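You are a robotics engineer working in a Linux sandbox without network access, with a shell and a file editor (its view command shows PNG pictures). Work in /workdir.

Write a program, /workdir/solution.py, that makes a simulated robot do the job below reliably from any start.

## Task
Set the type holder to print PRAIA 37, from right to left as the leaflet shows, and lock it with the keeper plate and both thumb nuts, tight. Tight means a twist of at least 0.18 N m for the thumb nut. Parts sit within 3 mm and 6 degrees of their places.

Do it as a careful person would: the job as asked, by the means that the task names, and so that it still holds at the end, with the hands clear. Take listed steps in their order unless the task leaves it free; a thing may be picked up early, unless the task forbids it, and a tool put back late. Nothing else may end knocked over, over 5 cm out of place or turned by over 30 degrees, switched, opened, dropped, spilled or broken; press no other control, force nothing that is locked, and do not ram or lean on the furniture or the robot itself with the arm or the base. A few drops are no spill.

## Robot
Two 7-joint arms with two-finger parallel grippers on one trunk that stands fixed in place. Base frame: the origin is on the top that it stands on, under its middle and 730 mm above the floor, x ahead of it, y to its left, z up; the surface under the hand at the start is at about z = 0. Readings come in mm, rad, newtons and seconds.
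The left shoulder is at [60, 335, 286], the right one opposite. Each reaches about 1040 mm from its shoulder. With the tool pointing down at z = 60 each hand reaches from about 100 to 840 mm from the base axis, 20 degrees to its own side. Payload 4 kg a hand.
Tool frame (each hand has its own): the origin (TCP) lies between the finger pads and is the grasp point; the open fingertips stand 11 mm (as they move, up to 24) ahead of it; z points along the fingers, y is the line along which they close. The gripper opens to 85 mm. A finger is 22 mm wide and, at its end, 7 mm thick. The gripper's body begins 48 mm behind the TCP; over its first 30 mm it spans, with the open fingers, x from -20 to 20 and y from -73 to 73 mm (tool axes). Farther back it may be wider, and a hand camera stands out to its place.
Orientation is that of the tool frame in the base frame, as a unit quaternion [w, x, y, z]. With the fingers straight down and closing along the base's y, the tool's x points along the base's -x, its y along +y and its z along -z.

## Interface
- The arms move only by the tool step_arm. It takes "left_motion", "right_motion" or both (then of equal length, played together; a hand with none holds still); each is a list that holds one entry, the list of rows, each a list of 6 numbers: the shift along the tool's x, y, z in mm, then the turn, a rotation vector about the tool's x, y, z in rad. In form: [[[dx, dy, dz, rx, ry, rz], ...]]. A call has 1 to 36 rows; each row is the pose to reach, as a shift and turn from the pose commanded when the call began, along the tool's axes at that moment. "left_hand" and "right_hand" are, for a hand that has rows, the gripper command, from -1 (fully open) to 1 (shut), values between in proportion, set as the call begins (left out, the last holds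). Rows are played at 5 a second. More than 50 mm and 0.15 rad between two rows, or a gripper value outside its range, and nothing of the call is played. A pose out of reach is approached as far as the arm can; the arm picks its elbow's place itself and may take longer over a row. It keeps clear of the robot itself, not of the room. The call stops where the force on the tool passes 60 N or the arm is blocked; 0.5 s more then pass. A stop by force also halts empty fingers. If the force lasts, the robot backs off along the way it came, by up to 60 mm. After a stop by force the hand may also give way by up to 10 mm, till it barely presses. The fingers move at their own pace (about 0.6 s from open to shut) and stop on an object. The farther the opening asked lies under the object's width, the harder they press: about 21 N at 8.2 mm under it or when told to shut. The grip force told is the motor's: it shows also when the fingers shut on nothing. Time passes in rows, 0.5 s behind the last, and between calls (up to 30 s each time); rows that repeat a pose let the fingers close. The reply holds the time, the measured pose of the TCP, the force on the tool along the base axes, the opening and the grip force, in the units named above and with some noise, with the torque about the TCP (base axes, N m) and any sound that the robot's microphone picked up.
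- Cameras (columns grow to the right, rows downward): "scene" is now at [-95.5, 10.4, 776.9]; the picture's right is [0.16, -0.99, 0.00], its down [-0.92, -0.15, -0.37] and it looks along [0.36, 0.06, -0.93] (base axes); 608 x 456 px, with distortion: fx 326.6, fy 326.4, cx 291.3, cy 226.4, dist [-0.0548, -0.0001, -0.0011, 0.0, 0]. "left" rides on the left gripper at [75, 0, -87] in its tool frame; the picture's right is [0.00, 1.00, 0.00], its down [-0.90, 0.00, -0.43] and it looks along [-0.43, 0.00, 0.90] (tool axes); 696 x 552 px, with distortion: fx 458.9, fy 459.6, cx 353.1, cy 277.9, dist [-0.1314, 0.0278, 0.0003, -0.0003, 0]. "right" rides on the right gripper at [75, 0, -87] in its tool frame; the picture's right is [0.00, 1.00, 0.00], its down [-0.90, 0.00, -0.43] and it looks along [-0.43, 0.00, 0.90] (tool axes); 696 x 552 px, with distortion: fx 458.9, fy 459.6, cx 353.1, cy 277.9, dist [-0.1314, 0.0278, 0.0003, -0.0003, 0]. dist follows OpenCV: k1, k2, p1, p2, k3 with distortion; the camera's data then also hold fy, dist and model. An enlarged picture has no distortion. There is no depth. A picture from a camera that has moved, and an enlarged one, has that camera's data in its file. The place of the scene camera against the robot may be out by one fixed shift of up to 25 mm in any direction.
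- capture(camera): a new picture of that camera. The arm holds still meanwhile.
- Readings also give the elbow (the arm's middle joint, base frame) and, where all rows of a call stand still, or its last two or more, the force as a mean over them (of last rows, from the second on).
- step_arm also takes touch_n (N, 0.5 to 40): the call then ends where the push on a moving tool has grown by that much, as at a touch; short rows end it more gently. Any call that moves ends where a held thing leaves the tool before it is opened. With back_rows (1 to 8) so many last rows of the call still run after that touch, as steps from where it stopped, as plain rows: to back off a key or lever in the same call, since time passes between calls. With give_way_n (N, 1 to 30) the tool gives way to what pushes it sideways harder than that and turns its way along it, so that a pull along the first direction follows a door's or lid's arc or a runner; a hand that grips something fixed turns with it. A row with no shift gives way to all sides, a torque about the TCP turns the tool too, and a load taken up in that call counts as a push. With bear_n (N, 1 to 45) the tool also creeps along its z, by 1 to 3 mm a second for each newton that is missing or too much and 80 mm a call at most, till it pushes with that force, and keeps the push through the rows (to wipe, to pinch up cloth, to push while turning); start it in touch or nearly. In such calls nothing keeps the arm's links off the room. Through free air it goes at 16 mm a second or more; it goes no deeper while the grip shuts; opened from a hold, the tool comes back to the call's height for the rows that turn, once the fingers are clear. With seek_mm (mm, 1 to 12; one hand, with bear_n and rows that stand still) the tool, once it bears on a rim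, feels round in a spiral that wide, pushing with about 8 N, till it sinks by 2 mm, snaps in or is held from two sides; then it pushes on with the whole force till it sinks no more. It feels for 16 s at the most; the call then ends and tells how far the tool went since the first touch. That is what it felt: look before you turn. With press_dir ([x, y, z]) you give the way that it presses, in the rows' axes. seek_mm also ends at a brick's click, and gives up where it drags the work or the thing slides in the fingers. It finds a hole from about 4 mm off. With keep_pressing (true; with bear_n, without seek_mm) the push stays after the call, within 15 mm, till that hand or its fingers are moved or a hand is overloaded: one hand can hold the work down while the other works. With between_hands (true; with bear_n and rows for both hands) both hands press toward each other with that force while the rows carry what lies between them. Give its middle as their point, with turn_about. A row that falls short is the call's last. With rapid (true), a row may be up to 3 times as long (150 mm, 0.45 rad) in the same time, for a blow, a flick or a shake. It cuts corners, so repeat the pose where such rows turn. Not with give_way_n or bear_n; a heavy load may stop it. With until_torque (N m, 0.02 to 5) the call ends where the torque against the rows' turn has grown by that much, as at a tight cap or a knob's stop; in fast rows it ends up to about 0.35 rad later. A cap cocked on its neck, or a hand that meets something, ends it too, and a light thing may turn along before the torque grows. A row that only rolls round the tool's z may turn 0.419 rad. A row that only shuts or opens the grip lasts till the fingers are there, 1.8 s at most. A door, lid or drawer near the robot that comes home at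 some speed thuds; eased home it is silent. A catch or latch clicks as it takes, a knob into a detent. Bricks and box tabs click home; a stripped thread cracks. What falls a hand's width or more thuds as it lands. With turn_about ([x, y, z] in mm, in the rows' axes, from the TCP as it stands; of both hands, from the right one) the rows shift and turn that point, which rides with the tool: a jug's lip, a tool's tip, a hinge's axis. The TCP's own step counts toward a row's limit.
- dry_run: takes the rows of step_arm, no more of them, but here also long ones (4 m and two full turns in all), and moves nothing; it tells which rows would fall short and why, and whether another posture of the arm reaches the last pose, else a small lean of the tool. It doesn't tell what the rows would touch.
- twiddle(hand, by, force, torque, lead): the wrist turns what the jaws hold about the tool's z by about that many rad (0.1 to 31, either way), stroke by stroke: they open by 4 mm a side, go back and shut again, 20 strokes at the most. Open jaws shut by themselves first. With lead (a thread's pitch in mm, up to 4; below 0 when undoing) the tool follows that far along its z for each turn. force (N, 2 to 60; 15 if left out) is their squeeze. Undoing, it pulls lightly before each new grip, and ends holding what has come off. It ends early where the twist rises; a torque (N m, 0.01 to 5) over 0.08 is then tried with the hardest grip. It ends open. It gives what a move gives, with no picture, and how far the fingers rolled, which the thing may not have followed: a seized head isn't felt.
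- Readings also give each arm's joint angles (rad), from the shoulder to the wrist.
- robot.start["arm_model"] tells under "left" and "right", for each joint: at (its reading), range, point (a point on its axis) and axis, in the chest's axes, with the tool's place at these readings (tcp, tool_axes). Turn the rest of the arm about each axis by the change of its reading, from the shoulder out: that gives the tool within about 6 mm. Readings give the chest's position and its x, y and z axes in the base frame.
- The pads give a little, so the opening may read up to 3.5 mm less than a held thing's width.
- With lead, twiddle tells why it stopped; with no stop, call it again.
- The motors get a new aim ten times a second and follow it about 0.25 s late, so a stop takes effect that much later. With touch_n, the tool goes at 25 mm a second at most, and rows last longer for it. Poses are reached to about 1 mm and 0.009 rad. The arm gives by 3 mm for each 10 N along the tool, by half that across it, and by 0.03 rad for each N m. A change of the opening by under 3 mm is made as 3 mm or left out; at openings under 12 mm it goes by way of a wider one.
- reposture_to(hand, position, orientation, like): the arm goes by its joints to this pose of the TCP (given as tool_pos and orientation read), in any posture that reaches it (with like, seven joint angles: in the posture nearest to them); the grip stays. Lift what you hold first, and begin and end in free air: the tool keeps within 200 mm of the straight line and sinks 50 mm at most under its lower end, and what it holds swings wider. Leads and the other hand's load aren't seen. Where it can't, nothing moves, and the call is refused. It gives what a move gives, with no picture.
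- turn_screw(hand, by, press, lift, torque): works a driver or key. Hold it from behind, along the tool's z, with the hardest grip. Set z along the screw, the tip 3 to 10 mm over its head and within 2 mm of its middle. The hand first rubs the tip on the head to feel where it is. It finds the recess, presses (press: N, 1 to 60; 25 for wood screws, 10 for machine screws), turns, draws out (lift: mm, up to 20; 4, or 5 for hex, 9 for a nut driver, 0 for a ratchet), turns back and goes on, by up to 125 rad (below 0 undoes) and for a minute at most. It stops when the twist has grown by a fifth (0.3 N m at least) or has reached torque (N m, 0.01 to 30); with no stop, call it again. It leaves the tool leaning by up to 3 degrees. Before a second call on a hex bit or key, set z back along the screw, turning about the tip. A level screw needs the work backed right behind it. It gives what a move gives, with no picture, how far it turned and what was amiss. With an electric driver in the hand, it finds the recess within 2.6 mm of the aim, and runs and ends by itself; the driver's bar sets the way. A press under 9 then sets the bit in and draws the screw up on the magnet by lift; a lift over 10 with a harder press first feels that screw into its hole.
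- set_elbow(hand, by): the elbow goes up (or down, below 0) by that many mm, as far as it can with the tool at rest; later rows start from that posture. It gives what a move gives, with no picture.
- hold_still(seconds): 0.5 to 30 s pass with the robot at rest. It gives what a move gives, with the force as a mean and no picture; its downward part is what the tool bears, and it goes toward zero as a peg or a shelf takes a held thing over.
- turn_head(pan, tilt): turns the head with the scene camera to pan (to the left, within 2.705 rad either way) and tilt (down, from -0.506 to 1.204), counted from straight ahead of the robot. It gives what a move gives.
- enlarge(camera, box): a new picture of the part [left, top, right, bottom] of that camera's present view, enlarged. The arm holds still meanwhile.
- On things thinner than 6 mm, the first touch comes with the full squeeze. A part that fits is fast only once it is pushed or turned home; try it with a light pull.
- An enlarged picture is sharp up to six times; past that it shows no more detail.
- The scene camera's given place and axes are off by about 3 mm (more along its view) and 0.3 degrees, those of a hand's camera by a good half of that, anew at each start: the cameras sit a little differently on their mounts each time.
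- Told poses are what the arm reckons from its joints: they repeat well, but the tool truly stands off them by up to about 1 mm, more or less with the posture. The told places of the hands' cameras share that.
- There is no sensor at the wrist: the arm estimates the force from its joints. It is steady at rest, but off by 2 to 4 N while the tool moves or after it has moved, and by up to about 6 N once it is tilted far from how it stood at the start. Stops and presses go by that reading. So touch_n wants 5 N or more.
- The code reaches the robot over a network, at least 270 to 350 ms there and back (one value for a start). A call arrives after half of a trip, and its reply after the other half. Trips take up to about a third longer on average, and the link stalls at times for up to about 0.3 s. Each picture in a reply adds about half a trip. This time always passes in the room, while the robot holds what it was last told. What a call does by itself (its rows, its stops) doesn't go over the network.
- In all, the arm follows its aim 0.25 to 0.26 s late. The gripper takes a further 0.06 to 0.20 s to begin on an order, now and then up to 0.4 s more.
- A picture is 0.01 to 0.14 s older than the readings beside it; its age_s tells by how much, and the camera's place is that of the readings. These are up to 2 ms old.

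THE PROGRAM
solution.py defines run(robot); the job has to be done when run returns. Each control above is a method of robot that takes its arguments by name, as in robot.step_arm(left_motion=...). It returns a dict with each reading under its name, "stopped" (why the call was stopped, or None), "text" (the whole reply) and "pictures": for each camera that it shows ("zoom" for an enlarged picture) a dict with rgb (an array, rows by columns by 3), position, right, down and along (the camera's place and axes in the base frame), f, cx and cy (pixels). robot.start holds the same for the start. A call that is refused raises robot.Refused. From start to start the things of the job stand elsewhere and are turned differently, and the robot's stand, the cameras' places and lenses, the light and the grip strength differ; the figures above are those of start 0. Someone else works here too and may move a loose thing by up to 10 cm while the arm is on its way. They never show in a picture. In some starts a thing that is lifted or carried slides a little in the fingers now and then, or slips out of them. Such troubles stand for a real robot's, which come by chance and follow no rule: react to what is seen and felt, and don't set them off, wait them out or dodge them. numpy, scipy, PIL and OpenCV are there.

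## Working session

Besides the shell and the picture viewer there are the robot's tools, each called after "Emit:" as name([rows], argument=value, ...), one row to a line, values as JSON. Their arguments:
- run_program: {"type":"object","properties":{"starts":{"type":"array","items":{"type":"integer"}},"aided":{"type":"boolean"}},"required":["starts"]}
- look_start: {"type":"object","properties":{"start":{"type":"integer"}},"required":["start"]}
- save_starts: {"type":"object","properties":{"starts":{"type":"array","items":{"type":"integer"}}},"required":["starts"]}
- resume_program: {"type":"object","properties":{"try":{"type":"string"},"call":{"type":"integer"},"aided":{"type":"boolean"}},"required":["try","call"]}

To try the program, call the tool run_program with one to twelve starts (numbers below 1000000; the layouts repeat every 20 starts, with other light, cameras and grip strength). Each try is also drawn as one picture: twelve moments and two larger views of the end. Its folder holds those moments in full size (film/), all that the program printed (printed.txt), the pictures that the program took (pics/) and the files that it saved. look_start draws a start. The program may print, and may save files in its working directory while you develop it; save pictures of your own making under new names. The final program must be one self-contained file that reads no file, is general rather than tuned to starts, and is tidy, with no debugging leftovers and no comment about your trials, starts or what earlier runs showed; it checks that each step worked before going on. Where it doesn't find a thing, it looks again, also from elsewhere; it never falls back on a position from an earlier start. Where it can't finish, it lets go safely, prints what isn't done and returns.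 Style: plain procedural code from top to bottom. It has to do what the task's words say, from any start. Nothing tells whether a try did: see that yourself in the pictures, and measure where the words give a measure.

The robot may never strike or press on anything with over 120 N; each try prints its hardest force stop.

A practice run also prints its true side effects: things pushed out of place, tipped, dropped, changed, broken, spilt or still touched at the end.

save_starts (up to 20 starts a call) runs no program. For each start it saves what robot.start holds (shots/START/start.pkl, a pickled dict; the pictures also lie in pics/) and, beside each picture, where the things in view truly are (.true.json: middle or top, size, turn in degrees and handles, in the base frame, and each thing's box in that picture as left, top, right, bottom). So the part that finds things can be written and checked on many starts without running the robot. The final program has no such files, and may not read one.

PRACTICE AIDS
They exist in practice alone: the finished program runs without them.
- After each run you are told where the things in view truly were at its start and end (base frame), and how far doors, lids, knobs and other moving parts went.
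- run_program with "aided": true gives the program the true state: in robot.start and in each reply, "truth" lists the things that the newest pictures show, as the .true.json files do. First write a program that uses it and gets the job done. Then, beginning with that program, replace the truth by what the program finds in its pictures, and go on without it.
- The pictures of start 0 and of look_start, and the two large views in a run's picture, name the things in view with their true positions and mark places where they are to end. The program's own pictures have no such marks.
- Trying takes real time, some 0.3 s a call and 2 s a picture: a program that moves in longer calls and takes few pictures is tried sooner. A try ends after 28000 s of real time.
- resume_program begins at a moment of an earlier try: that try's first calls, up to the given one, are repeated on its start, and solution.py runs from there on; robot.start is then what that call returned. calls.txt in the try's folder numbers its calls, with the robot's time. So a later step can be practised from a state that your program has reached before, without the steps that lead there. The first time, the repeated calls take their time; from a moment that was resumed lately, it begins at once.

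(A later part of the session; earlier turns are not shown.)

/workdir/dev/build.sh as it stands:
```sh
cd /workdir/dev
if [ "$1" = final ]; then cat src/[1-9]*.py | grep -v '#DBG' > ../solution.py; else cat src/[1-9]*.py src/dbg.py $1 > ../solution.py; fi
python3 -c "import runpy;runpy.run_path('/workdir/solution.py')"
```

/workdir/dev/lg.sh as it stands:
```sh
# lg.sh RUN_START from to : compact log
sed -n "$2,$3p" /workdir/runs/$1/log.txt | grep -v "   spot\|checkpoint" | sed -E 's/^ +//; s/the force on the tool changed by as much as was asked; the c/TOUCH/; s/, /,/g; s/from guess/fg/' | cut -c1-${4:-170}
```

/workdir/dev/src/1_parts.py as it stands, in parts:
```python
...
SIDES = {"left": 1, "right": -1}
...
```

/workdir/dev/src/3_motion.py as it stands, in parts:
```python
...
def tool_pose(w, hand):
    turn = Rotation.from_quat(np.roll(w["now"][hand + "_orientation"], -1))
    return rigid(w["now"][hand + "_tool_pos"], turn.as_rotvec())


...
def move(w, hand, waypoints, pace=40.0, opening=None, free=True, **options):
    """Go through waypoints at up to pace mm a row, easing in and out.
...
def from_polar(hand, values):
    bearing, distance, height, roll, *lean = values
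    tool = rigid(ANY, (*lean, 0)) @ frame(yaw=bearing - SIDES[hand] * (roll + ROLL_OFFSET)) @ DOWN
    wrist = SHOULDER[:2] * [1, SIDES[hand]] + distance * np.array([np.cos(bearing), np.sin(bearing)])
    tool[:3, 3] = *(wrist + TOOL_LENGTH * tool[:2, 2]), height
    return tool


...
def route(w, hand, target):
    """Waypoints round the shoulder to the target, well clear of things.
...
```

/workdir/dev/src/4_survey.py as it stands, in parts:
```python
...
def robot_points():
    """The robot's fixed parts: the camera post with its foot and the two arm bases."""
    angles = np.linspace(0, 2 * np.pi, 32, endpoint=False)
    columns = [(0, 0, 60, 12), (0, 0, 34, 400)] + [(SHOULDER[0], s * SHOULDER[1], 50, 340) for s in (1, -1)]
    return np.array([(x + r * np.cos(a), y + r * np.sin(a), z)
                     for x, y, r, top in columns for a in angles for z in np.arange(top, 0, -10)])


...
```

```bash
cd /workdir; cat dev/src/4_survey.py dev/src/5_fallen.py dev/src/dbg.py
```

```text
# ---------------------------------------------------------------------------------------------
# Mapping the table and calibrating the cameras
# ---------------------------------------------------------------------------------------------

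FROM_AFAR = (6, 6, 1.5, 0.004, 0.004, 0.1)
STANDING = (3, 3, 0.7, 0.004, 0.004, 0.1)
UNCALIBRATED = (8, 8, 15, 0.008, 0.008, 0.1)
JUST_SEEN = (0.2, 0.2, 0.2, 0.002, 0.002, 0.002)
ON_STUD = (1, 1, 1.5, 0.01, 0.01, 0.1)
IN_FINGERS = (1.5, 1.5, 1.5, 0.06, 0.06, 0.06)
SMALL_TURNS = np.radians([-3, 0, 3])


def outline(mask, pic, points):
    cv2.fillConvexPoly(mask, cv2.convexHull(np.round(project(pic, points)).astype(np.int32)), 1)


def convex(mask):
    hull = cv2.convexHull(cv2.findNonZero(mask.astype(np.uint8)))
    return cv2.fillConvexPoly(np.zeros(mask.shape, np.uint8), hull, 1) > 0


def robot_points():
    """The robot's fixed parts: the camera post with its foot and the two arm bases."""
    angles = np.linspace(0, 2 * np.pi, 32, endpoint=False)
    columns = [(0, 0, 60, 12), (0, 0, 34, 400)] + [(SHOULDER[0], s * SHOULDER[1], 50, 340) for s in (1, -1)]
    return np.array([(x + r * np.cos(a), y + r * np.sin(a), z)
                     for x, y, r, top in columns for a in angles for z in np.arange(top, 0, -10)])


def mask_of(things, pic):
    mask = np.zeros(pic["rgb"].shape[:2], np.uint8)
    for thing in things:
        for box in boxes_of(thing["name"]):
            outline(mask, pic, apply(thing["pose"], fill([box], 500)))
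    return mask


def mask_of_robot(pic):
    """Where the camera post and the parked arms' shoulders hide the table."""
    mask = np.zeros(pic["rgb"].shape[:2], np.uint8)
    ball = fill([((-1, -1, -1), (1, 1, 1))], 0.7)
    ball *= 68 / norm(ball, axis=1)[:, None]
    links = [(ANY, 200 * UP)]
    for side in SIDES.values():
        shoulder = SHOULDER * [1, side, 1]
        links += [(shoulder * [1, 1, 0], shoulder), (shoulder, shoulder + [0, 40 * side, 210])]
    for a, b in links:
        outline(mask, pic, np.vstack([a + ball, b + ball]))
    return cv2.dilate(mask, disc(3))


def map_clutter(w, pic):
    """Points round everything else on the table, as high as its outline in the picture allows."""
    table, hidden = bare_table(pic), mask_of_robot(pic)
    other = convex(regions(table, 1)[0]) & ~table & (cv2.dilate(mask_of(w["things"], pic), disc(3)) + hidden == 0)
    other = cv2.morphologyEx(other.astype(np.uint8), cv2.MORPH_OPEN, disc(4))
    paper = other & (against_table(pic, pic["rgb"])[0] > -0.15)

    cell = 8.0
    grid = plane_grid(360, 760, cell) + [400, 0, 0]

    def seen(mask, z):
        pixels = project(pic, grid.reshape(-1, 3) + z * UP).reshape(*grid.shape[:2], 2)
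        return sample(mask.astype(np.float32), pixels) > 0.5

    footprint = seen(other & (pic["rgb"][..., 1] < GLARE - 10), 0).astype(np.uint8)
    footprint |= cv2.dilate(cv2.erode(footprint, disc(3)), disc(14)) & seen(hidden & ~table, 0)
    breadth = 2 * cell * cv2.dilate(cv2.distanceTransform(footprint, cv2.DIST_L2, 3), disc(8))
    tallest = footprint * np.interp(breadth, (0, 50, 75), (0, 50, 170))
    for leaflet in regions(seen(paper, 0), 400):
        depth = cell * np.cumsum(np.maximum.accumulate(convex(leaflet), 1), 1)
        tallest = np.where(cv2.dilate(depth, disc(1)) > 0, LEAFLET_SLOPE * depth, tallest)
    points, standing = [robot_points()], tallest > 0
    for z in np.arange(0, 280, cell):
        standing &= seen(~table, z) & (tallest >= z)
        rim = standing & (cv2.erode(standing.astype(np.uint8), disc(2)) == 0) | standing & (tallest < z + cell)
        points.append(grid[rim] + z * UP)
    w["clutter"] = np.vstack(points)
    w["table"] = grid[seen(table, 0)]


def small_spots(w, pic):
    """Places where something of the size of a slug or a nut stands."""
    cell = 2.0
    grid = plane_grid(370, 620, cell) + [350, 0, 12]
    pixels = project(pic, grid.reshape(-1, 3)).reshape(*grid.shape[:2], 2)
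    known = sample(mask_of(w["things"], pic), pixels)
    set_slugs = sample(mask_of([thing for thing in w["things"] if thing["name"] in GLYPHS], pic), pixels)
    off_table = (sample(bare_table(pic).astype(np.float32), pixels) < 0.5).astype(np.uint8)
    large = cv2.dilate(cv2.morphologyEx(off_table, cv2.MORPH_OPEN, disc(11)) | known, disc(2))
    near_table = cv2.erode(off_table, disc(12)) == 0
    loose_brass = (sample(brass(pic).astype(np.float32), pixels) > 0.5) > cv2.dilate(set_slugs, disc(1))
    mask = ((off_table > large) | loose_brass).astype(np.float32)
    peaks = cv2.GaussianBlur(mask, (0, 0), 7 / cell) - cv2.GaussianBlur(mask, (0, 0), 22 / cell)
    peaks *= near_table | (known > 0)
    spots = []
    while peaks.max() > 0.3:
        row, column = np.unravel_index(peaks.argmax(), peaks.shape)
        spots.append(grid[row, column])
        cv2.circle(peaks, (int(column), int(row)), int(20 / cell), 0, -1)
    return spots


def shift_holder(w, pose):
    """Record where the holder stands; what is set in it goes along."""
    change = frame(*pose[:2, 3], 0, yaw_of(pose)) @ inv(w["holder"]["pose"])
    for thing in w["things"]:
        if thing["state"] == "set":
            thing["pose"] = change @ thing["pose"]


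def correct_head_camera(w, change):
    told = w["head_view"]["told"]
    w["correction"]["scene"] = inv(told) @ change @ told @ w["correction"]["scene"]
    w["head_view"]["pose"] = told @ w["correction"]["scene"]


def add_standing(w, name, pose):
    """Record a part that stands on the table; false if it lies on another one or a close look said otherwise."""
    pose = frame(*pose[:2, 3], 0, yaw_of(pose))
    if any(thing["name"] == name and apart(thing["pose"], pose) < 6 for thing in w["doubted"]):
        return False
    others = np.vstack([apply(thing["pose"], points_of(thing["name"])) for thing in w["things"]])
    if clearance(cKDTree(others), apply(pose, points_of(name) * [0.9, 0.9, 1]), POINT_SPACING) < POINT_SPACING / 2:
        return False
    w["things"].append({"name": name, "pose": pose, "state": "loose"})
    return True


def find_holder(w, wide):
    """Find the holder in a head camera's picture; the first time this also tells that camera's height."""
    first = not w["things"]
    matches = [search(wide, ("holder",), frame(320), 330, turns)[0] for turns in np.split(search_plan("holder")[2], 3)]
    guesses = [match[2] for match in sorted(matches, key=lambda match: -match[0])]
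    for guess in guesses if first else [w["holder"]["pose"], *guesses]:
        covers = [(guess @ inv(w["holder"]["pose"]) @ place, box) for place, box in set_covers(w)]
        close_up = enlarge(w, wide, guess[:3, 3], 150)
        pose = measure(close_up, "holder", guess, 15, UNCALIBRATED if first else FROM_AFAR, SMALL_TURNS, covers)
        if pose is not None:
            if first:
                correct_head_camera(w, frame(z=-pose[2, 3]))
                w["things"].append(w["holder"])
            shift_holder(w, pose)
            return True
    return False


def survey(w, head_pose):
    """With both arms aside, find the holder, the parts that stand on the table and the clutter.

    Gives the spots where something else was seen, or None if the holder wasn't found.
    """
    for hand in SIDES:
        park(w, hand)
    w["robot"].turn_head(pan=head_pose[0], tilt=head_pose[1])
    wide = w["head_view"] = capture(w, "scene")
    w["things"] = [thing for thing in w["things"] if thing["state"] == "set"]
    if not find_holder(w, wide):
        return None
    if "plate" in missing(w):
        pose = measure(wide, "plate", frame(280), 420, FROM_AFAR)
        if pose is not None:
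            add_standing(w, "plate", pose)
    close_ups, unexplained = [], []
    for spot in small_spots(w, wide):
        if not any(in_view(pic, [spot], 50)[0] for pic in close_ups):
            close_ups.append(enlarge(w, wide, spot, 105))
        pic = min(close_ups, key=lambda p: abs(project(p, [spot]) / p["rgb"].shape[1::-1] - 0.5).max())
        matches = [search(pic, names, frame(*spot[:2]), 12)[0] for names in (tuple(GLYPHS), ("nut",))]
        score, name, pose = max(matches, key=lambda match: match[0])
        pose, share = fit_edges(pic, name, pose, FROM_AFAR, 1.0)
        if share > 0.4 or score > 0.75: log(f"   spot {spot[:2].round()} {name} score {score:.2f} share {share:.2f} {show(pose)}")  #DBG
        if not (score > 0.7 and share > 0.55 and add_standing(w, name, pose)):
            unexplained.append(spot)
    w["doubted"].clear()
    map_clutter(w, wide)
    log_map(w, wide)  #DBG
    return unexplained


def overlook(hand, place, height, roll, back):
    """A tool pose from which the hand camera looks down on a place."""
    values = polar(hand, frame(*place[:2, 3], height) @ DOWN)
    values[3] = roll
    return from_polar(hand, values) @ frame(x=-back)


def set_covers(w, but=None):
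    """The boxes of the parts in the holder, which hide some of its edges."""
    return [(t["pose"], box) for t in w["things"] if t["state"] == "set" and t is not but and t is not w["holder"]
            for box in boxes_of(t["name"])]


def landmark(w):
    """What best tells where the holder is: the holder itself, or the plate once that lies on its studs."""
    return next((t for t in w["things"] if t["name"] == "plate" and t["state"] == "set"), w["holder"])


def calibrate(w, hand):
    """Find how a hand camera truly sits on its mount, from three views of the holder."""
    views, mark = [], landmark(w)
    for height, roll, back in ((170, 1.7, 45), (115, -0.2, 20), (125, -2.1, 20)):
        if not travel(w, hand, overlook(hand, w["holder"]["pose"], height, roll, back), 85):
            return False
        pic = capture(w, hand)
        pose = measure(pic, mark["name"], mark["pose"], 45, UNCALIBRATED, SMALL_TURNS, set_covers(w, mark))
        if pose is None:
            return False
        pose = pose @ inv(mark["pose"]) @ w["holder"]["pose"]
        views.append((pic["told"], inv(pic["pose"]) @ pose))
    corners = fill([((-70, -70, 20), (70, 70, 20))], 500)

    def misfit(v):
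        wanted = apply(frame(v[6], v[7], 0, v[8]), corners)
        errors = [apply(told @ rigid(v[:3], v[3:6]) @ seen, corners) - wanted for told, seen in views]
        return np.r_[np.ravel(errors), 0.1 * v[:3], 80 * v[3:6]]

    fit = least_squares(misfit, np.r_[np.zeros(6), pose[:2, 3], yaw_of(pose)])
    log(f"   calibrated {hand}: {fit.x.round(4).tolist()} worst {abs(fit.fun[:-6]).max():.2f}")  #DBG
    if abs(fit.fun).max() > 1.5:
        return False
    holder = frame(*fit.x[6:8], 0, fit.x[8])
    if not w["calibrated"]:
        change = frame(*(holder - w["holder"]["pose"])[:2, 3])
        correct_head_camera(w, change)
        for thing in w["things"]:
            thing["pose"] = change @ thing["pose"]
        map_clutter(w, w["head_view"])
    shift_holder(w, holder)
    w["correction"][hand] = rigid(fit.x[:3], fit.x[3:6])
    w["calibrated"].add(hand)
    return True


# ---------------------------------------------------------------------------------------------
# Finding a part that the head camera misses, however it lies, by its edges in several close views
# ---------------------------------------------------------------------------------------------

@cache
def wireframe(name):
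    """Edge rows round all faces of a part, about its middle."""
    if name == "nut":
        rims = [ring((0, 0, z), NUT_RADIUS, 0, 20, NUT_LOBE) for z in (NUT_TOP, COLLAR_TOP)]
        upper = np.vstack([rims[0], ring((0, 0, NUT_TOP), NUT_BORE, 0, 8)])
        lower = np.vstack([rims[1], ring(ANY, NUT_BORE, 0, 8), ring(ANY, COLLAR_RADIUS, 0, 12)])
        walls = np.vstack([*rims, lower[-12:], *(edge(a, b, UP, count=1, trim=0.5) for a, b
                                                 in zip(rims[0][::2, :3], rims[1][::2, :3]))])
        lower[:, 6:9], walls[:, 6:9] = -UP, walls[:, :3] * [1, 1, 0] / NUT_RADIUS
        rows = np.vstack([upper, lower, walls])
    elif name == "plate":
        rows = np.vstack([edges_of(name)[::5], *(edge(a, b, out, count=5) for z in (0, PLATE_TOP)
                                                 for a, b, out in sides(-PLATE_X, PLATE_X, PLATE_Y, z))])
    else:
        x, rows = WIDTHS[name] / 2, []
        for y, rim, cap, face in ((FOOT_Y, BEVEL_HEIGHT, 0, -UP), (BODY_Y, FACE_TOP - BEVEL_HEIGHT, FACE_TOP, UP)):
            rows += [edge(a, b, face, count=3, trim=0.2)
                     for a, b, _ in sides(BEVEL_WIDTH - x, x - BEVEL_WIDTH, y - BEVEL_WIDTH, cap)]
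            for (a, b, out), (c, d, _) in zip(sides(-x, x, y, rim), sides(-x, x, y, FOOT_TOP)):
                ends = [(a, b), (a, c), (b, d)] + [(c, d)] * int(abs(out[1]))
                rows += [edge(p, q, out, count=4, trim=0.15) for p, q in ends]
        rows = np.vstack(rows)
    return np.c_[apply(inv(middle_of(name)), rows[:, :3]), rows[:, 3:9]].reshape(-1, 3, 3)


def plausible(w, pic, name):
    """Where in a picture a part may be, going by its colour and by what else is known to be there."""
    bright = against_table(pic, pic["rgb"])[0]
    own = brass(pic) | (bright < {"plate": np.inf, "nut": -0.4}.get(name, -np.inf))
    own = cv2.morphologyEx(own.astype(np.uint8), cv2.MORPH_CLOSE, disc(5))
    others = mask_of([thing for thing in w["things"] if thing["name"] not in ("holder", "plate")], pic)
    for tool, box in pic["covers"]:
        outline(others, pic, apply(tool, fill([box], 500)))
    return own & (cv2.dilate(others, disc(3)) == 0)


def edge_distances(pic, mask):
    """For each of 12 directions, how far each pixel is from an edge near the mask that faces that way."""
    edges = (cv2.Canny(pic["rgb"].astype(np.uint8), 16, 32, L2gradient=True) > 0) & (cv2.dilate(mask, disc(9)) > 0)
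    dx, dy = (cv2.Sobel(pic["rgb"], -1, *order) for order in ((1, 0), (0, 1)))
    facing = np.angle(np.square(dx + 1j * dy).sum(2)) / 2
    return np.array([cv2.distanceTransform(np.uint8(~edges | (abs(wrap(facing - k * np.pi / 12, np.pi)) > 0.35)),
                                           cv2.DIST_L2, 3) for k in range(12)])


def edge_match(views, name, centres, turns, reach):
    """For many poses of a part at once, how well its edges lie within reach pixels of those seen, up to 1."""
    wire = np.einsum("nij,mkj->knmi", turns, wireframe(name), optimize=True)
    wire[0] += centres[:, None]
    total, count = 0, 10
    for pic, distances in views:
        rays = wire[0] - pic["pose"][:3, 3]
        x, y = (project(pic, wire[0].reshape(-1, 3)).T + 0.5).astype(int).reshape(2, *rays.shape[:2])
        normals = np.cross(rays, wire[1]) @ pic["pose"][:3, :2]
        facing = np.round(np.arctan2(normals[..., 1], normals[..., 0]) * 12 / np.pi).astype(int) % 12
        gaps = distances[facing, y.clip(0, distances.shape[1] - 1), x.clip(0, distances.shape[2] - 1)]
        weights = np.clip(-np.einsum("nmi,nmi->nm", rays, wire[2]) / norm(rays[:, :1], axis=2), 0, 0.7)
        total, count = total + (weights / (1 + (gaps / reach) ** 2)).sum(1), count + weights.sum(1)
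    return total / (count - 9) + 0.03 * np.minimum(wire[0, ..., 2].min(1) + 0.5, 0)


def locate(w, pics, name, spot):
    """The pose of a part near a spot, by a random search that narrows on the best poses; or None."""
    masks = [plausible(w, pic, name) for pic in pics]
    cells = fill([((-56, -56, 4), (56, 56, 52))], 4.0) + spot * [1, 1, 0]
    votes = sum(sample(mask, project(pic, cells)[None])[0] * in_view(pic, cells) for pic, mask in zip(pics, masks))
    known = cKDTree(np.vstack([apply(thing["pose"], points_of(thing["name"])) for thing in w["things"]]))
    odds = np.maximum(votes - 1.0, 0) ** 3 * (known.query(cells)[0] > 3) * np.exp(-norm((cells - spot)[:, :2], axis=1) / 25)
    if np.count_nonzero(odds) < 30:
        return None
    views = [(pic, edge_distances(pic, mask)) for pic, mask in zip(pics, masks)]
    random = np.random.default_rng(len(w["traces"]))
    arms = norm(np.cross(abs(wireframe(name)[:, 0]).max(0), np.eye(3)), axis=1)
    resting = [(frame(yaw=yaw) @ stance)[:3, :3] for stance in stances(name) for yaw in np.radians(range(0, 360, 3))]
    centres, turns = random.choice(cells, 6000, p=odds / odds.sum()), random.choice(resting, 6000)
    for size, keep in zip(np.geomspace(5, 0.25, 45), np.geomspace(1200, 12, 45).astype(int)):
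        count = len(centres)
        steps = size * random.normal(size=(count, max(1500 // count, 2), 6)) * random.integers(2, size=(count, 1, 6))
        steps[:, 0] = 0
        nudges = Rotation.from_rotvec((steps[..., 3:] / arms).reshape(-1, 3)).as_matrix().reshape(count, -1, 3, 3)
        centres, turns = (centres[:, None] + steps[..., :3]).reshape(-1, 3), (turns[:, None] @ nudges).reshape(-1, 3, 3)
        scores = edge_match(views, name, centres, turns, 1 + 1.5 * size)
        best = scores.reshape(count, -1).argmax(1) + np.arange(count) * steps.shape[1]
        best = best[np.argsort(-scores[best])[:keep]]
        centres, turns = centres[best], turns[best]
    pose = rigid(centres[0], rotvec_of(turns[0])) @ inv(middle_of(name))
    log(f"   outline {name} quality {scores.max():.2f} middle {centres[0].round(1)} tilt {np.degrees(tilt_of(pose)):.0f} z {pose[:3, 2].round(2)} x {pose[:3, 0].round(2)} low {apply(pose, points_of(name))[:, 2].min():.1f}")  #DBG
    w["located"] = pose  #DBG
    if name == "nut":
        pose = pose @ frame(yaw=np.arctan2(pose[2, 1], pose[2, 0]))
    return pose if scores.max() > 0.64 else None


def vantage_points(hand, spot, tree):
    """Up to three tool poses within easy reach from which the hand camera sees a spot from different sides."""
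    tour, eye = [], frame(x=75)
    for back, roll in product((-10, -70, 45), (1.9, 0, -1.9, 1, -1, 2.4, -2.4)):
        tool = overlook(hand, frame(*spot[:2]), 125, roll, back)
        if (len(tour) < 3 and all(apart(tool @ eye, other @ eye) > 65 for other in tour)
                and strain(hand, tool) < 2 and hand_room(tree, tool, 85) > 11):
            tour.append(tool)
    return sorted(tour, key=lambda tool: -polar(hand, tool)[3])


def look_round(w, name, spot):
    """Look at a spot from several sides with a hand camera; gives the part's pose if it lies near it."""
    tours = {hand: vantage_points(hand, spot, obstacles(w)) for hand in SIDES}
    for hand in sorted(SIDES, key=lambda h: (len(tours[h]), h in w["calibrated"], h in w["working"]), reverse=True):
        if len(tours[hand]) > 1 and (hand in w["calibrated"] or calibrate(w, hand)):
            pics = [capture(w, hand) for tool in tours[hand] if travel(w, hand, tool, 85)]
            log_views(w, name, spot, pics)  #DBG
            if len(pics) > 1:
                return locate(w, pics, name, spot)
    return None


def missing(w):
    """The parts of the job that aren't on the map."""
    wanted = Counter(step["name"] for step in list_steps())
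    return list((wanted - Counter(thing["name"] for thing in w["things"])).elements())


def likely_places(w, name, spots):
    """Where to seek a part: where it was last, where something unknown was seen, and then all over."""
    known = [thing["pose"] for thing in w["things"] if thing["name"] == name]
    last = next((trace["pose"][:3, 3] for trace in w["traces"] if trace["name"] == name
                 and all(apart(trace["pose"], pose) > 10 for pose in known)), BEHIND_TRUNK)
    everywhere = fill([((BEHIND_TRUNK[0], -400, 0), (435, 400, 0))], 100)
    places = [last]
    for group in (spots, [BEHIND_TRUNK], everywhere):
        for place in sorted(group, key=lambda place: norm(place - last)):
            if all(norm((place - other)[:2]) > 35 for other in places):
                places.append(place)
    return places


def take_stock(w, effort):
    """Map the table anew and seek what is missing from close by, the more widely the greater the effort."""
    w["traces"][:0] = [thing for thing in w["things"] if thing["state"] != "set"]
    spots = survey(w, HEAD_POSES[effort])
    if spots is None:
        return False
    studs = [w["holder"]["pose"] @ frame(x) for x in (STUD_X, -STUD_X)]
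    for name in missing(w):
        for place in likely_places(w, name, spots)[:4 * 3 ** effort]:
            pose = look_round(w, name, place)
            if pose is not None:
                screwed_on = name == "nut" and min(apart(pose, stud) for stud in studs) < 3
                w["things"].append({"name": name, "pose": pose, "state": "caught" if screwed_on else "loose"})
                map_clutter(w, w["head_view"])
                break
    return True


def show(T):
    r=np.degrees(rotvec_of(inv(frame(yaw=yaw_of(T)))@T))
    return f"[{T[0,3]:.2f} {T[1,3]:.2f} {T[2,3]:.2f} | {r[0]:.1f} {r[1]:.1f} {np.degrees(yaw_of(T)):.2f}]"
import pickle,base64,zlib
LOG=[]
def log(*a):
    s=' '.join(map(str,a)); LOG.append(s)
    if __name__=='__main__' or 'loadraw' in globals(): print(s)
    else: open('log.txt','a').write(s+'\n')
RESUME=None
def checkpoint(w):
    d={k:v for k,v in w.items() if k not in('robot','now','head_view')}
    if 'head_view' in w: d['head_view']={**w['head_view'],'rgb':w['head_view']['rgb'].astype(np.uint8)}
    t=w['now']['clock']; log(f'== checkpoint {t}')
    open(f'ck_{t}.pkl','wb').write(zlib.compress(pickle.dumps(d)))
def restore(w):
    if RESUME is None: return w
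    d=pickle.loads(zlib.decompress(base64.b64decode(RESUME)))
    if 'head_view' in d: d['head_view']['rgb']=d['head_view']['rgb'].astype(np.float32)
    return {**w,**d}
def summary(w):
    print('set',sum(t['state']=='set' for t in w['things'])-1,'picks',sum(l.startswith('pick') for l in LOG),'lost',LOG.count('LOST'),'touch',sum('changed by as much' in l for l in LOG))
def log_move(w,hand,rows,options,reply):
    err=(tool_pose(w,hand)-rows[-1])[:3,3]
    st=reply['stopped']
    log(f"      > t{reply['clock']} {hand[0]} n{len(rows)} {[round(v,2) for v in options.values()]} at {reply[hand+'_tool_pos']} err {err.round(1).tolist()} F {reply[hand+'_wrist_force']} o {reply[hand+'_opening']} g {reply[hand+'_gripper_force']} j7 {reply[hand+'_joint angles'][6]}", ('STOP '+st.split('): ')[-1][:60]) if st else '', ('TEXT '+reply['text'][:260].replace('\n',' ')) if not st and norm(err)>15 else '')
def log_map(w,pic):
    im=np.zeros((900,1500,3),np.uint8)
    P=np.vstack([w['clutter']]+[apply(t['pose'],points_of(t['name'])) for t in w['things']])
    for p in w['table']: cv2.circle(im,(int(750-p[1]),int(800-p[0])),1,(0,90,0),-1)
    for p in P[np.argsort(P[:,2])]: cv2.circle(im,(int(750-p[1]),int(800-p[0])),3,(255-min(255,int(p[2]*2)),120,min(255,int(p[2]*1.5))),-1)
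    for t in w['things']: cv2.putText(im,t['name'],(int(765-t['pose'][1,3]),int(800-t['pose'][0,3])),0,0.7,(255,255,255),2)
    cv2.imwrite(f"map_{int(w['now']['clock'])}.png",im)

def sabotage(w,plan): pass
def log_views(w,name,spot,pics):
    d=(name,spot,w['things'],[{**p,'rgb':p['rgb'].round().astype(np.uint8)} for p in pics])
    open(f"views_{int(w['now']['clock'])}.pkl",'wb').write(zlib.compress(pickle.dumps(d)))
```

```bash
cd /workdir; ls runs/021_start15 | head -30; sed -n 1,5p runs/021_start15/calls.txt | cut -c1-300; bash dev/lg.sh 021_start15 120 133 200; grep -n "28[0-9]\.[0-9]" runs/021_start15/calls.txt | cut -c1-200
```

```text
calls.txt
ck_0.0.pkl
ck_133.2.pkl
ck_140.7.pkl
ck_234.7.pkl
ck_267.5.pkl
ck_304.9.pkl
ck_346.5.pkl
ck_350.5.pkl
ck_428.7.pkl
ck_67.1.pkl
film
film.png
log.txt
map_14.png
map_151.png
map_311.png
map_350.png
map_74.png
pics
printed.txt
solution.py
views_101.pkl
views_178.pkl
views_377.pkl
views_389.pkl
views_403.pkl
views_411.pkl
views_423.pkl
views_56.pkl
1 7.2 s step_arm
2 10.9 s step_arm
3 13.0 s step_arm
4 14.7 s step_arm
5 16.2 s turn_head
> t265.3 l n2 [0.32] at [329.3,-28.3,49.4] err [0.6,0.1,0.2] F [0.0,-0.2,0.3] o 28.8 g 0.0 j7 0.738  
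> t267.5 l n6 [0.32] at [329.8,-8.2,97.7] err [0.4,-0.0,0.6] F [0.0,-0.2,-1.3] o 28.8 g 0.1 j7 0.756  
measure P: P score 0.86 share 0.83 [328.84 -27.81 14.44 | -0.1 -0.0 -92.39] fg [-0.16 0.17 0.32 | -0.1 -0.0 -0.20]
VERIFY [-0.16 0.17 0.32 | -0.1 -0.0 -0.20]
pick R left cost 0.96 width 20.0 flaw 0.00 direct True polar [-1.47,510.75,35.33,-0.55,0.0,0.0] to [-0.9,432.4,49.33,0.21,0.0,0.0]
> t273.6 l n9 [0.32] at [108.1,-158.7,83.2] err [-0.5,-0.3,-0.1] F [1.4,0.7,-0.1] o 28.8 g 0.0 j7 0.042  
measure R: R score 0.95 share 0.98 [112.28 -182.01 0.12 | -0.0 0.0 -80.91] fg [-0.13 -0.08 0.12 | -0.0 0.0 0.15]
> t277.5 l n5 [12,0.32] at [111.7,-177.8,57.6] err [0.1,0.2,0.0] F [0.7,0.8,0.0] o 28.8 g 0.0 j7 0.045  
> t279.8 l n7 [8] at [112.1,-178.0,35.4] err [0.5,0.0,-0.1] F [-1.6,0.5,1.5] o 28.8 g 0.0 j7 0.047  
> t281.4 l n2 [1.0] at [112.0,-177.7,35.4] err [0.1,0.3,-0.0] F [-1.3,0.6,2.0] o 20.0 g 43.2 j7 0.047  
> t283.4 l n5 [] at [112.0,-178.6,65.8] err [0.1,-0.6,0.4] F [0.4,-0.4,-2.3] o 20.0 g 42.4 j7 0.038  
> t285.6 l n27 [] at [111.8,-177.6,134.2] err [-217.9,-177.1,42.9] F [0.3,-0.8,-1.6] o 20.0 g 42.8 j7 0.019  TEXT clock: 285.6 left_tool_pos: [111.8,-177.6,134.2] left_orientation: [-0.001,0.761,-0.64
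put down at [112.37 -182.13 0.00 | 0.0 0.0 -81.06]
135:135 281.4 s step_arm
136:136 283.4 s step_arm
137:137 285.6 s step_arm
138:138 286.7 s step_arm
139:139 288.1 s step_arm
```

```bash
cd /workdir; cat > solution.py <<'E'
import numpy as np
def run(robot):
    print(robot.start["text"])
    print({k:v for k,v in robot.start.items() if k not in("text","pictures","arm_model")})
    for rows in ([[0,0,-20,0,0,0]],[[0,0,20,0,0,0],[0,0,40,0,0,0]],[[20,0,0,0,0,0]],[[-20,0,0,0,0,0]],[[0,20,0,0,0,0]],[[0,-20,0,0,0,0]]):
        print(rows, robot.dry_run(left_motion=[rows])["text"])
    print(robot.start.get("arm_model"))
E
```

```text
(no output)
```

Emit:
resume_program(try="021_start15", call=137)

```text
start 15: the program ran to its end; ended at 288 s after 6 calls; force stops 0; side effects: wj slug is still touched; picture: runs/022_start15/film.png
truly, at the start (base frame, mm): type holder middle [376.0, 23.0, 23.0], turned -92.0 degrees; letter p slug middle [99.0, 16.0, 12.0], turned 107.0 degrees; letter r slug middle [112.0, -182.0, 12.0], turned -81.0 degrees; letter a slug middle [113.0, 69.0, 12.0], turned 151.0 degrees; letter i slug middle [197.0, -275.0, 12.0], turned 70.0 degrees; letter a slug middle [292.0, 248.0, 12.0], turned 34.0 degrees; figure three slug middle [223.0, 165.0, 12.0], turned -61.0 degrees; figure seven slug middle [216.0, -147.0, 12.0], turned 53.0 degrees; keeper plate middle [212.0, 24.0, 4.0], turned -108.0 degrees; thumb nut middle [267.0, -135.0, 8.0], turned -60.0 degrees; thumb nut middle [297.0, -241.0, 8.0], turned 141.0 degrees; heel tip middle [310.0, -417.0, 135.0], turned -90.0 degrees; heel lift middle [310.0, -418.0, 126.0], turned -90.0 degrees; heel trim middle [310.0, -418.0, 118.0], turned -90.0 degrees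; cracked heel block middle [310.0, -418.0, 101.0], turned -90.0 degrees; lasted sandal middle [310.0, -508.0, 74.0], turned -90.0 degrees
truly, at the end (base frame, mm): type holder middle [376.0, 23.0, 23.0], turned -92.0 degrees; letter r slug middle [112.0, -182.0, 111.0], turned -81.0 degrees; letter a slug middle [113.0, 69.0, 12.0], turned 151.0 degrees; letter i slug middle [197.0, -275.0, 12.0], turned 70.0 degrees; letter a slug middle [292.0, 248.0, 12.0], turned 34.0 degrees; figure three slug middle [223.0, 165.0, 12.0], turned -61.0 degrees; figure seven slug middle [216.0, -147.0, 12.0], turned 53.0 degrees; keeper plate middle [212.0, 24.0, 4.0], turned -108.0 degrees; thumb nut middle [267.0, -135.0, 8.0], turned -60.0 degrees; thumb nut middle [297.0, -241.0, 8.0], turned 141.0 degrees; letter l slug middle [290.0, -195.0, 12.0], turned -90.0 degrees; new heel block middle [269.0, -328.0, 13.0], turned -78.0 degrees; lasted sandal middle [310.0, -508.0, 74.0], turned -90.0 degrees; heel tip middle [310.0, -417.0, 135.0], turned -90.0 degrees; heel lift middle [310.0, -418.0, 126.0], turned -90.0 degrees; heel trim middle [310.0, -418.0, 118.0], turned -90.0 degrees
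an, tilt': [-0.002, 1.098]}
[[0, 0, -20, 0, 0, 0]] left hand would fall short: row 1 (row 1: the arm would meet the other arm; short by 20.0 mm and 0.0 rad; no clear posture reaches the last pose from here; it does with the tool turned by [-0.157, -0.209, 0.0] rad about the base axes)
[[0, 0, 20, 0, 0, 0], [0, 0, 40, 0, 0, 0]] every row is in reach
[[20, 0, 0, 0, 0, 0]] left hand would fall short: row 1 (row 1: the arm would meet the other arm; short by 20.0 mm and 0.0 rad; no clear posture reaches the last pose from here; it does with the tool turned by [-0.262, -0.035, 0.0] rad about the base axes)
[[-20, 0, 0, 0, 0, 0]] every row is in reach
[[0, 20, 0, 0, 0, 0]] left hand would fall short: row 1 (row 1: the arm would meet the other arm; short by 20.0 mm and 0.0 rad; no clear posture reaches the last pose from here; it does with the tool turned by [-0.157, -0.209, 0.0] rad about the base axes)
[[0, -20, 0, 0, 0, 0]] every row is in reach
{'left': {'at': [0.26721, 0.64787, -0.53145, 0.97948, 0.31015, 1.58284, 2.43788], 'range': [[-3.05433, 3.05433], [-2.19911, 2.19911], [-3.05433, 3.05433], [0.03491, 2.53073], [-3.05433, 3.05433], [-2.04204, 2.04204], [-3.05433, 3.05433]], 'point': [[60.0, 330.0, -128.3], [61.4, 335.2, 0.0], [185.6, 307.8, 167.8], [304.1, 269.7, 337.5], [459.3, 130.5, 342.1], [540.1, 62.0, 343.4], [540.0, 61.8, 176.0]], 'axis': [[0.0, 0.0, -1.0], [0.2641, 0.9645, 0.0], [0.5821, -0.1594, 0.7974], [0.6174, 0.7248, -0.3058], [0.7638, -0.6453, 0.0126], [0.6454, 0.7639, -0.0007], [0.0, -0.0009, -1.0]], 'slides': [False, False, False, False, False, False, False], 'tcp': [540.0, 61.6, 33.9], 'tool_axes': [[-1.0, -0.0022, 0.0], [-0.0022, 1.0, -0.0009], [0.0, -0.0009, -1.0]]}, 'right': {'at': [-2.24397, -0.76166, -1.32191, 1.76889, -0.73321, 1.59401, -2.15251],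 'range': [[-3.05433, 3.05433], [-2.19911, 2.19911], [-3.05433, 3.05433], [0.03491, 2.53073], [-3.05433, 3.05433], [-2.04204, 2.04204], [-3.05433, 3.05433]], 'point': [[60.0, -330.0, -128.3], [55.8, -326.6, 0.0], [141.3, -209.2, 152.3], [235.9, -93.1, 300.3], [354.4, -264.7, 301.1], [412.7, -353.1, 303.7], [413.0, -353.1, 136.2]], 'axis': [[0.0, 0.0, 1.0], [0.7819, -0.6234, 0.0], [-0.4302, -0.5396, -0.7237], [0.6299, 0.3948, -0.6689], [-0.5493, 0.8353, -0.0243], [0.8355, 0.5495, 0.0004], [-0.0009, 0.0007, 1.0]], 'slides': [False, False, False, False, False, False, False], 'tcp': [413.1, -353.2, -5.8], 'tool_axes': [[-1.0, 0.0001, -0.0009], [0.0001, 1.0, -0.0007], [0.0009, -0.0007, -1.0]]}}
```

```bash
cd /workdir; head -c 1500 runs/022_start15/printed.txt; echo; python3 - <<'E'
import pickle,glob,numpy as np
for f in sorted(glob.glob('shots/*/start.pkl'),key=lambda s:int(s.split('/')[1])):
    s=pickle.load(open(f,'rb'))
    l,r=s['left_joint angles'],s['right_joint angles']
    odd=lambda j: j[1]<0 or abs(j[2])>1.2 or abs(j[0])>1.5 or j[5]<0
    if odd(l) or odd(r): print(f.split('/')[1],np.round(l,1) if odd(l) else '',np.round(s['left_elbow']) if odd(l) else '','|',np.round(r,1) if odd(r) else '',np.round(s['right_elbow']) if odd(r) else '')
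print(len(glob.glob('shots/*/start.pkl')))
E
```

```text
clock: 285.6
left_tool_pos: [111.8, -177.7, 134.3]
left_orientation: [-0.001, 0.761, -0.649, -0.001]
left_wrist_force: [0.3, -0.8, -1.6]
left_moment: [0.07, 0.02, -0.07]
left_opening: 20.0
left_gripper_force: 43.0
left_joint angles: [1.543, 0.642, 0.122, 1.536, -0.087, 0.97, 0.019]
left_elbow: [72.9, 78.1, 622.0]
left hand out of reach, approached as far as the arm can: row 4 (row 4: the arm would meet the other arm; short by 9.0 mm and 0.0 rad)
right_tool_pos: [185.0, -620.3, 318.4]
right_orientation: [0.011, 0.915, -0.404, -0.004]
right_wrist_force: [1.6, 0.7, -0.7]
right_moment: [0.12, 0.33, -0.03]
right_opening: 23.6
right_gripper_force: 0.0
right_joint angles: [-3.054, -0.354, -1.461, 1.775, -0.342, 1.4, 0.824]
right_elbow: [210.0, -305.9, 678.0]
left joints allow a turn about the tool's z of: [0.873, -2.618]
chest position: [-0.1, -0.1, 285.7]
chest axes: [[1.0, 0.0, 0.0], [0.0, 1.0, 0.0], [0.0, 0.0, 1.0]]
head pan, tilt: [-0.002, 1.098]
{'stopped': None, 'clock': 285.6, 'left_tool_pos': [111.8, -177.7, 134.3], 'left_orientation': [-0.001, 0.761, -0.649, -0.001], 'left_wrist_force': [0.3, -0.8, -1.6], 'left_moment': [0.07, 0.02, -0.07], 'left_opening': 20.0, 'left_gripper_force': 43.0, 'left_joint angles': [1.543, 0.642, 0.122, 1.536, -0.087, 0.97, 0.019], 'left_elbow': [72.9, 78.1, 622.0], 'left hand out of reach, approached as far as the arm can': 'row 4 (row 4: the arm would meet the other arm; short by 9.0 mm and 0.0 rad)', 'right_tool_pos': [185.0, -620.3, 318.4], 
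0   | [-0.8  0.7 -1.5  1.7  0.7  1.5  2.3] [ 247. -529.  606.]
2   | [ 0.6  0.6  1.3  1.7 -0.6  1.3 -2.3] [ 255. -204.  637.]
3   | [ 1.   0.5  1.5  1.9 -0.5  1.3 -2.5] [ 179. -164.  654.]
5 [-0.5  0.6 -1.3  1.5  0.6  1.5  2.4] [257. 460. 635.] |  
9 [ 0.7  0.6  1.3  1.6 -0.6  1.4 -2.5] [243. 186. 636.] |  
10   | [-0.6  0.5 -1.3  1.4  0.5  1.5  2.5] [ 221. -457.  653.]
12   | [-0.6  0.4 -1.2  1.8  0.4  1.3  2.4] [ 180. -425.  678.]
13   | [ 0.7  0.5  1.4  1.7 -0.5  1.4 -2.3] [ 225. -206.  653.]
15   | [-2.2 -0.8 -1.3  1.8 -0.7  1.6 -2.2] [236. -93. 586.]
16   | [-0.8  0.8 -1.6  1.8  0.8  1.4  2.3] [ 245. -555.  590.]
17 [-0.8  0.6 -1.7  1.7  0.6  1.5  2.2] [200. 495. 647.] |  
102   | [ 0.6  0.3  1.2  1.6 -0.3  1.5 -2.5] [ 183. -252.  681.]
104   | [-0.6  0.6 -1.3  1.6  0.6  1.4  2.4] [ 260. -477.  626.]
108   | [ 1.9 -0.8  1.2  1.8  0.7  1.7  2.4] [ 151. -605.  591.]
110   | [-0.6  0.6 -1.3  1.5  0.6  1.5  2.4] [ 250. -469.  635.]
111   | [-0.7  0.7 -1.5  1.6  0.6  1.5  2.4] [ 237. -508.  624.]
112   | [-0.9  0.6 -1.6  1.6  0.6  1.6  2.4] [ 210. -519.  631.]
113   | [ 2.  -0.7  1.4  1.8  0.7  1.5  2.4] [ 194. -573.  602.]
115   | [ 2.1 -0.7  1.4  1.8  0.7  1.5  2.4] [ 205. -550.  614.]
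116   | [-0.7  0.7 -1.4  1.6  0.7  1.5  2.4] [ 250. -504.  619.]
118 [-0.7  0.5 -1.3  1.5  0.5  1.5  2.5] [208. 468. 655.] |  
120   | [-0.7  0.6 -1.4  1.5  0.6  1.5  2.5] [ 227. -483.  641.]
121   | [-0.7  0.6 -1.4  1.5  0.6  1.6  2.5] [ 220. -479.  645.]
122   | [ 2.1 -0.5  1.3  1.8  0.5  1.6  2.3] [ 176. -509.  649.]
123   | [ 1.9 -0.6  1.3  1.7  0.6  1.6  2.5] [ 149. -560.  627.]
124   | [-0.8  0.7 -1.6  1.7  0.7  1.5  2.3] [ 252. -533.  600.]
126 [ 0.7  0.5  1.4  1.7 -0.5  1.3 -2.4] [216. 220. 661.] |  
129 [-0.6  0.6 -1.3  1.6  0.6  1.3  2.4] [250. 478. 631.] |  
130   | [-0.6  0.7 -1.3  1.6  0.7  1.4  2.4] [ 258. -490.  621.]
131   | [-0.7  0.7 -1.5  1.6  0.7  1.5  2.4] [ 239. -512.  621.]
132   | [-0.7  0.7 -1.5  1.7  0.7  1.5  2.3] [ 250. -522.  609.]
133   | [ 0.8  0.5  1.5  1.8 -0.5  1.3 -2.4] [ 215. -184.  649.]
134 [-0.7  0.5 -1.3  1.6  0.5  1.4  2.6] [201. 463. 660.] |  
136   | [-0.8  0.6 -1.6  1.6  0.6  1.5  2.4] [ 213. -521.  628.]
137 [-0.9  0.6 -1.6  1.5  0.6  1.6  2.5] [190. 525. 636.] |  
139   | [-0.6  0.6 -1.2  1.6  0.6  1.4  2.4] [ 242. -464.  641.]
140   | [-0.7  0.5 -1.4  1.4  0.5  1.6  2.5] [ 211. -471.  653.]
141   | [-0.7  0.6 -1.4  1.5  0.6  1.6  2.5] [ 215. -485.  645.]
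142   | [ 1.9 -0.6  1.1  1.8  0.5  1.6  2.3] [ 146. -535.  643.]
143   | [ 2.  -0.7  1.3  1.8  0.7  1.6  2.4] [ 190. -569.  607.]
144   | [-0.7  0.7 -1.5  1.6  0.7  1.5  2.4] [ 247. -508.  618.]
148   | [ 1.9 -0.6  1.3  1.7  0.6  1.6  2.5] [ 147. -558.  629.]
150   | [-0.6  0.6 -1.3  1.5  0.6  1.5  2.4] [ 256. -472.  630.]
152   | [-0.6  0.4 -1.2  1.8  0.4  1.3  2.4] [ 178. -425.  679.]
153   | [-0.8  0.7 -1.6  1.6  0.7  1.5  2.4] [ 220. -525.  623.]
154 [-0.5  0.6 -1.3  1.5  0.6  1.5  2.4] [262. 455. 633.] |  
155   | [-0.9  0.7 -1.6  1.7  0.7  1.5  2.3] [ 232. -548.  602.]
156   | [-0.7  0.6 -1.4  1.5  0.6  1.5  2.4] [ 237. -479.  637.]
157 [-0.7  0.6 -1.2  1.6  0.5  1.3  2.5] [227. 472. 645.] |  
80
```

```bash
cd /workdir; cat > dev/x5.py <<'E'

def run(robot):
    w = {"robot": robot, "now": dict(robot.start), "things": [], "clutter": robot_points(), "working": set(SIDES)}
    w["aim"] = {hand: tool_pose(w, hand) for hand in SIDES}
    def st(tag,hand):
        n=w["now"]; print(tag,hand[0],n["clock"],np.round(n[hand+"_tool_pos"]),np.round(n[hand+"_joint angles"],2),np.round(n[hand+"_elbow"]))
    for hand in ("right",):
        st("start",hand)
        w["now"].update(robot.set_elbow(hand=hand,by=200)); st("elbow",hand)
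        w["aim"][hand]=tool_pose(w,hand)
        target = from_polar(hand, (SIDES[hand] * 1.5, 310, 260, 0, 0, 0))
        ok=move(w, hand, route(w, hand, target), 48); st(f"park {ok}",hand)
        q=np.roll(Rotation.from_matrix(target[:3,:3]).as_quat(),1)
        try:
            w["now"].update(robot.reposture_to(hand=hand,position=target[:3,3].tolist(),orientation=q.tolist(),like=[-1.5,0.05,0,1.97,0,1.1,0])); st("repost",hand)
        except robot.Refused as e: print("refused",e)
E
bash dev/build.sh x5.py
```

```text
(no output)
```

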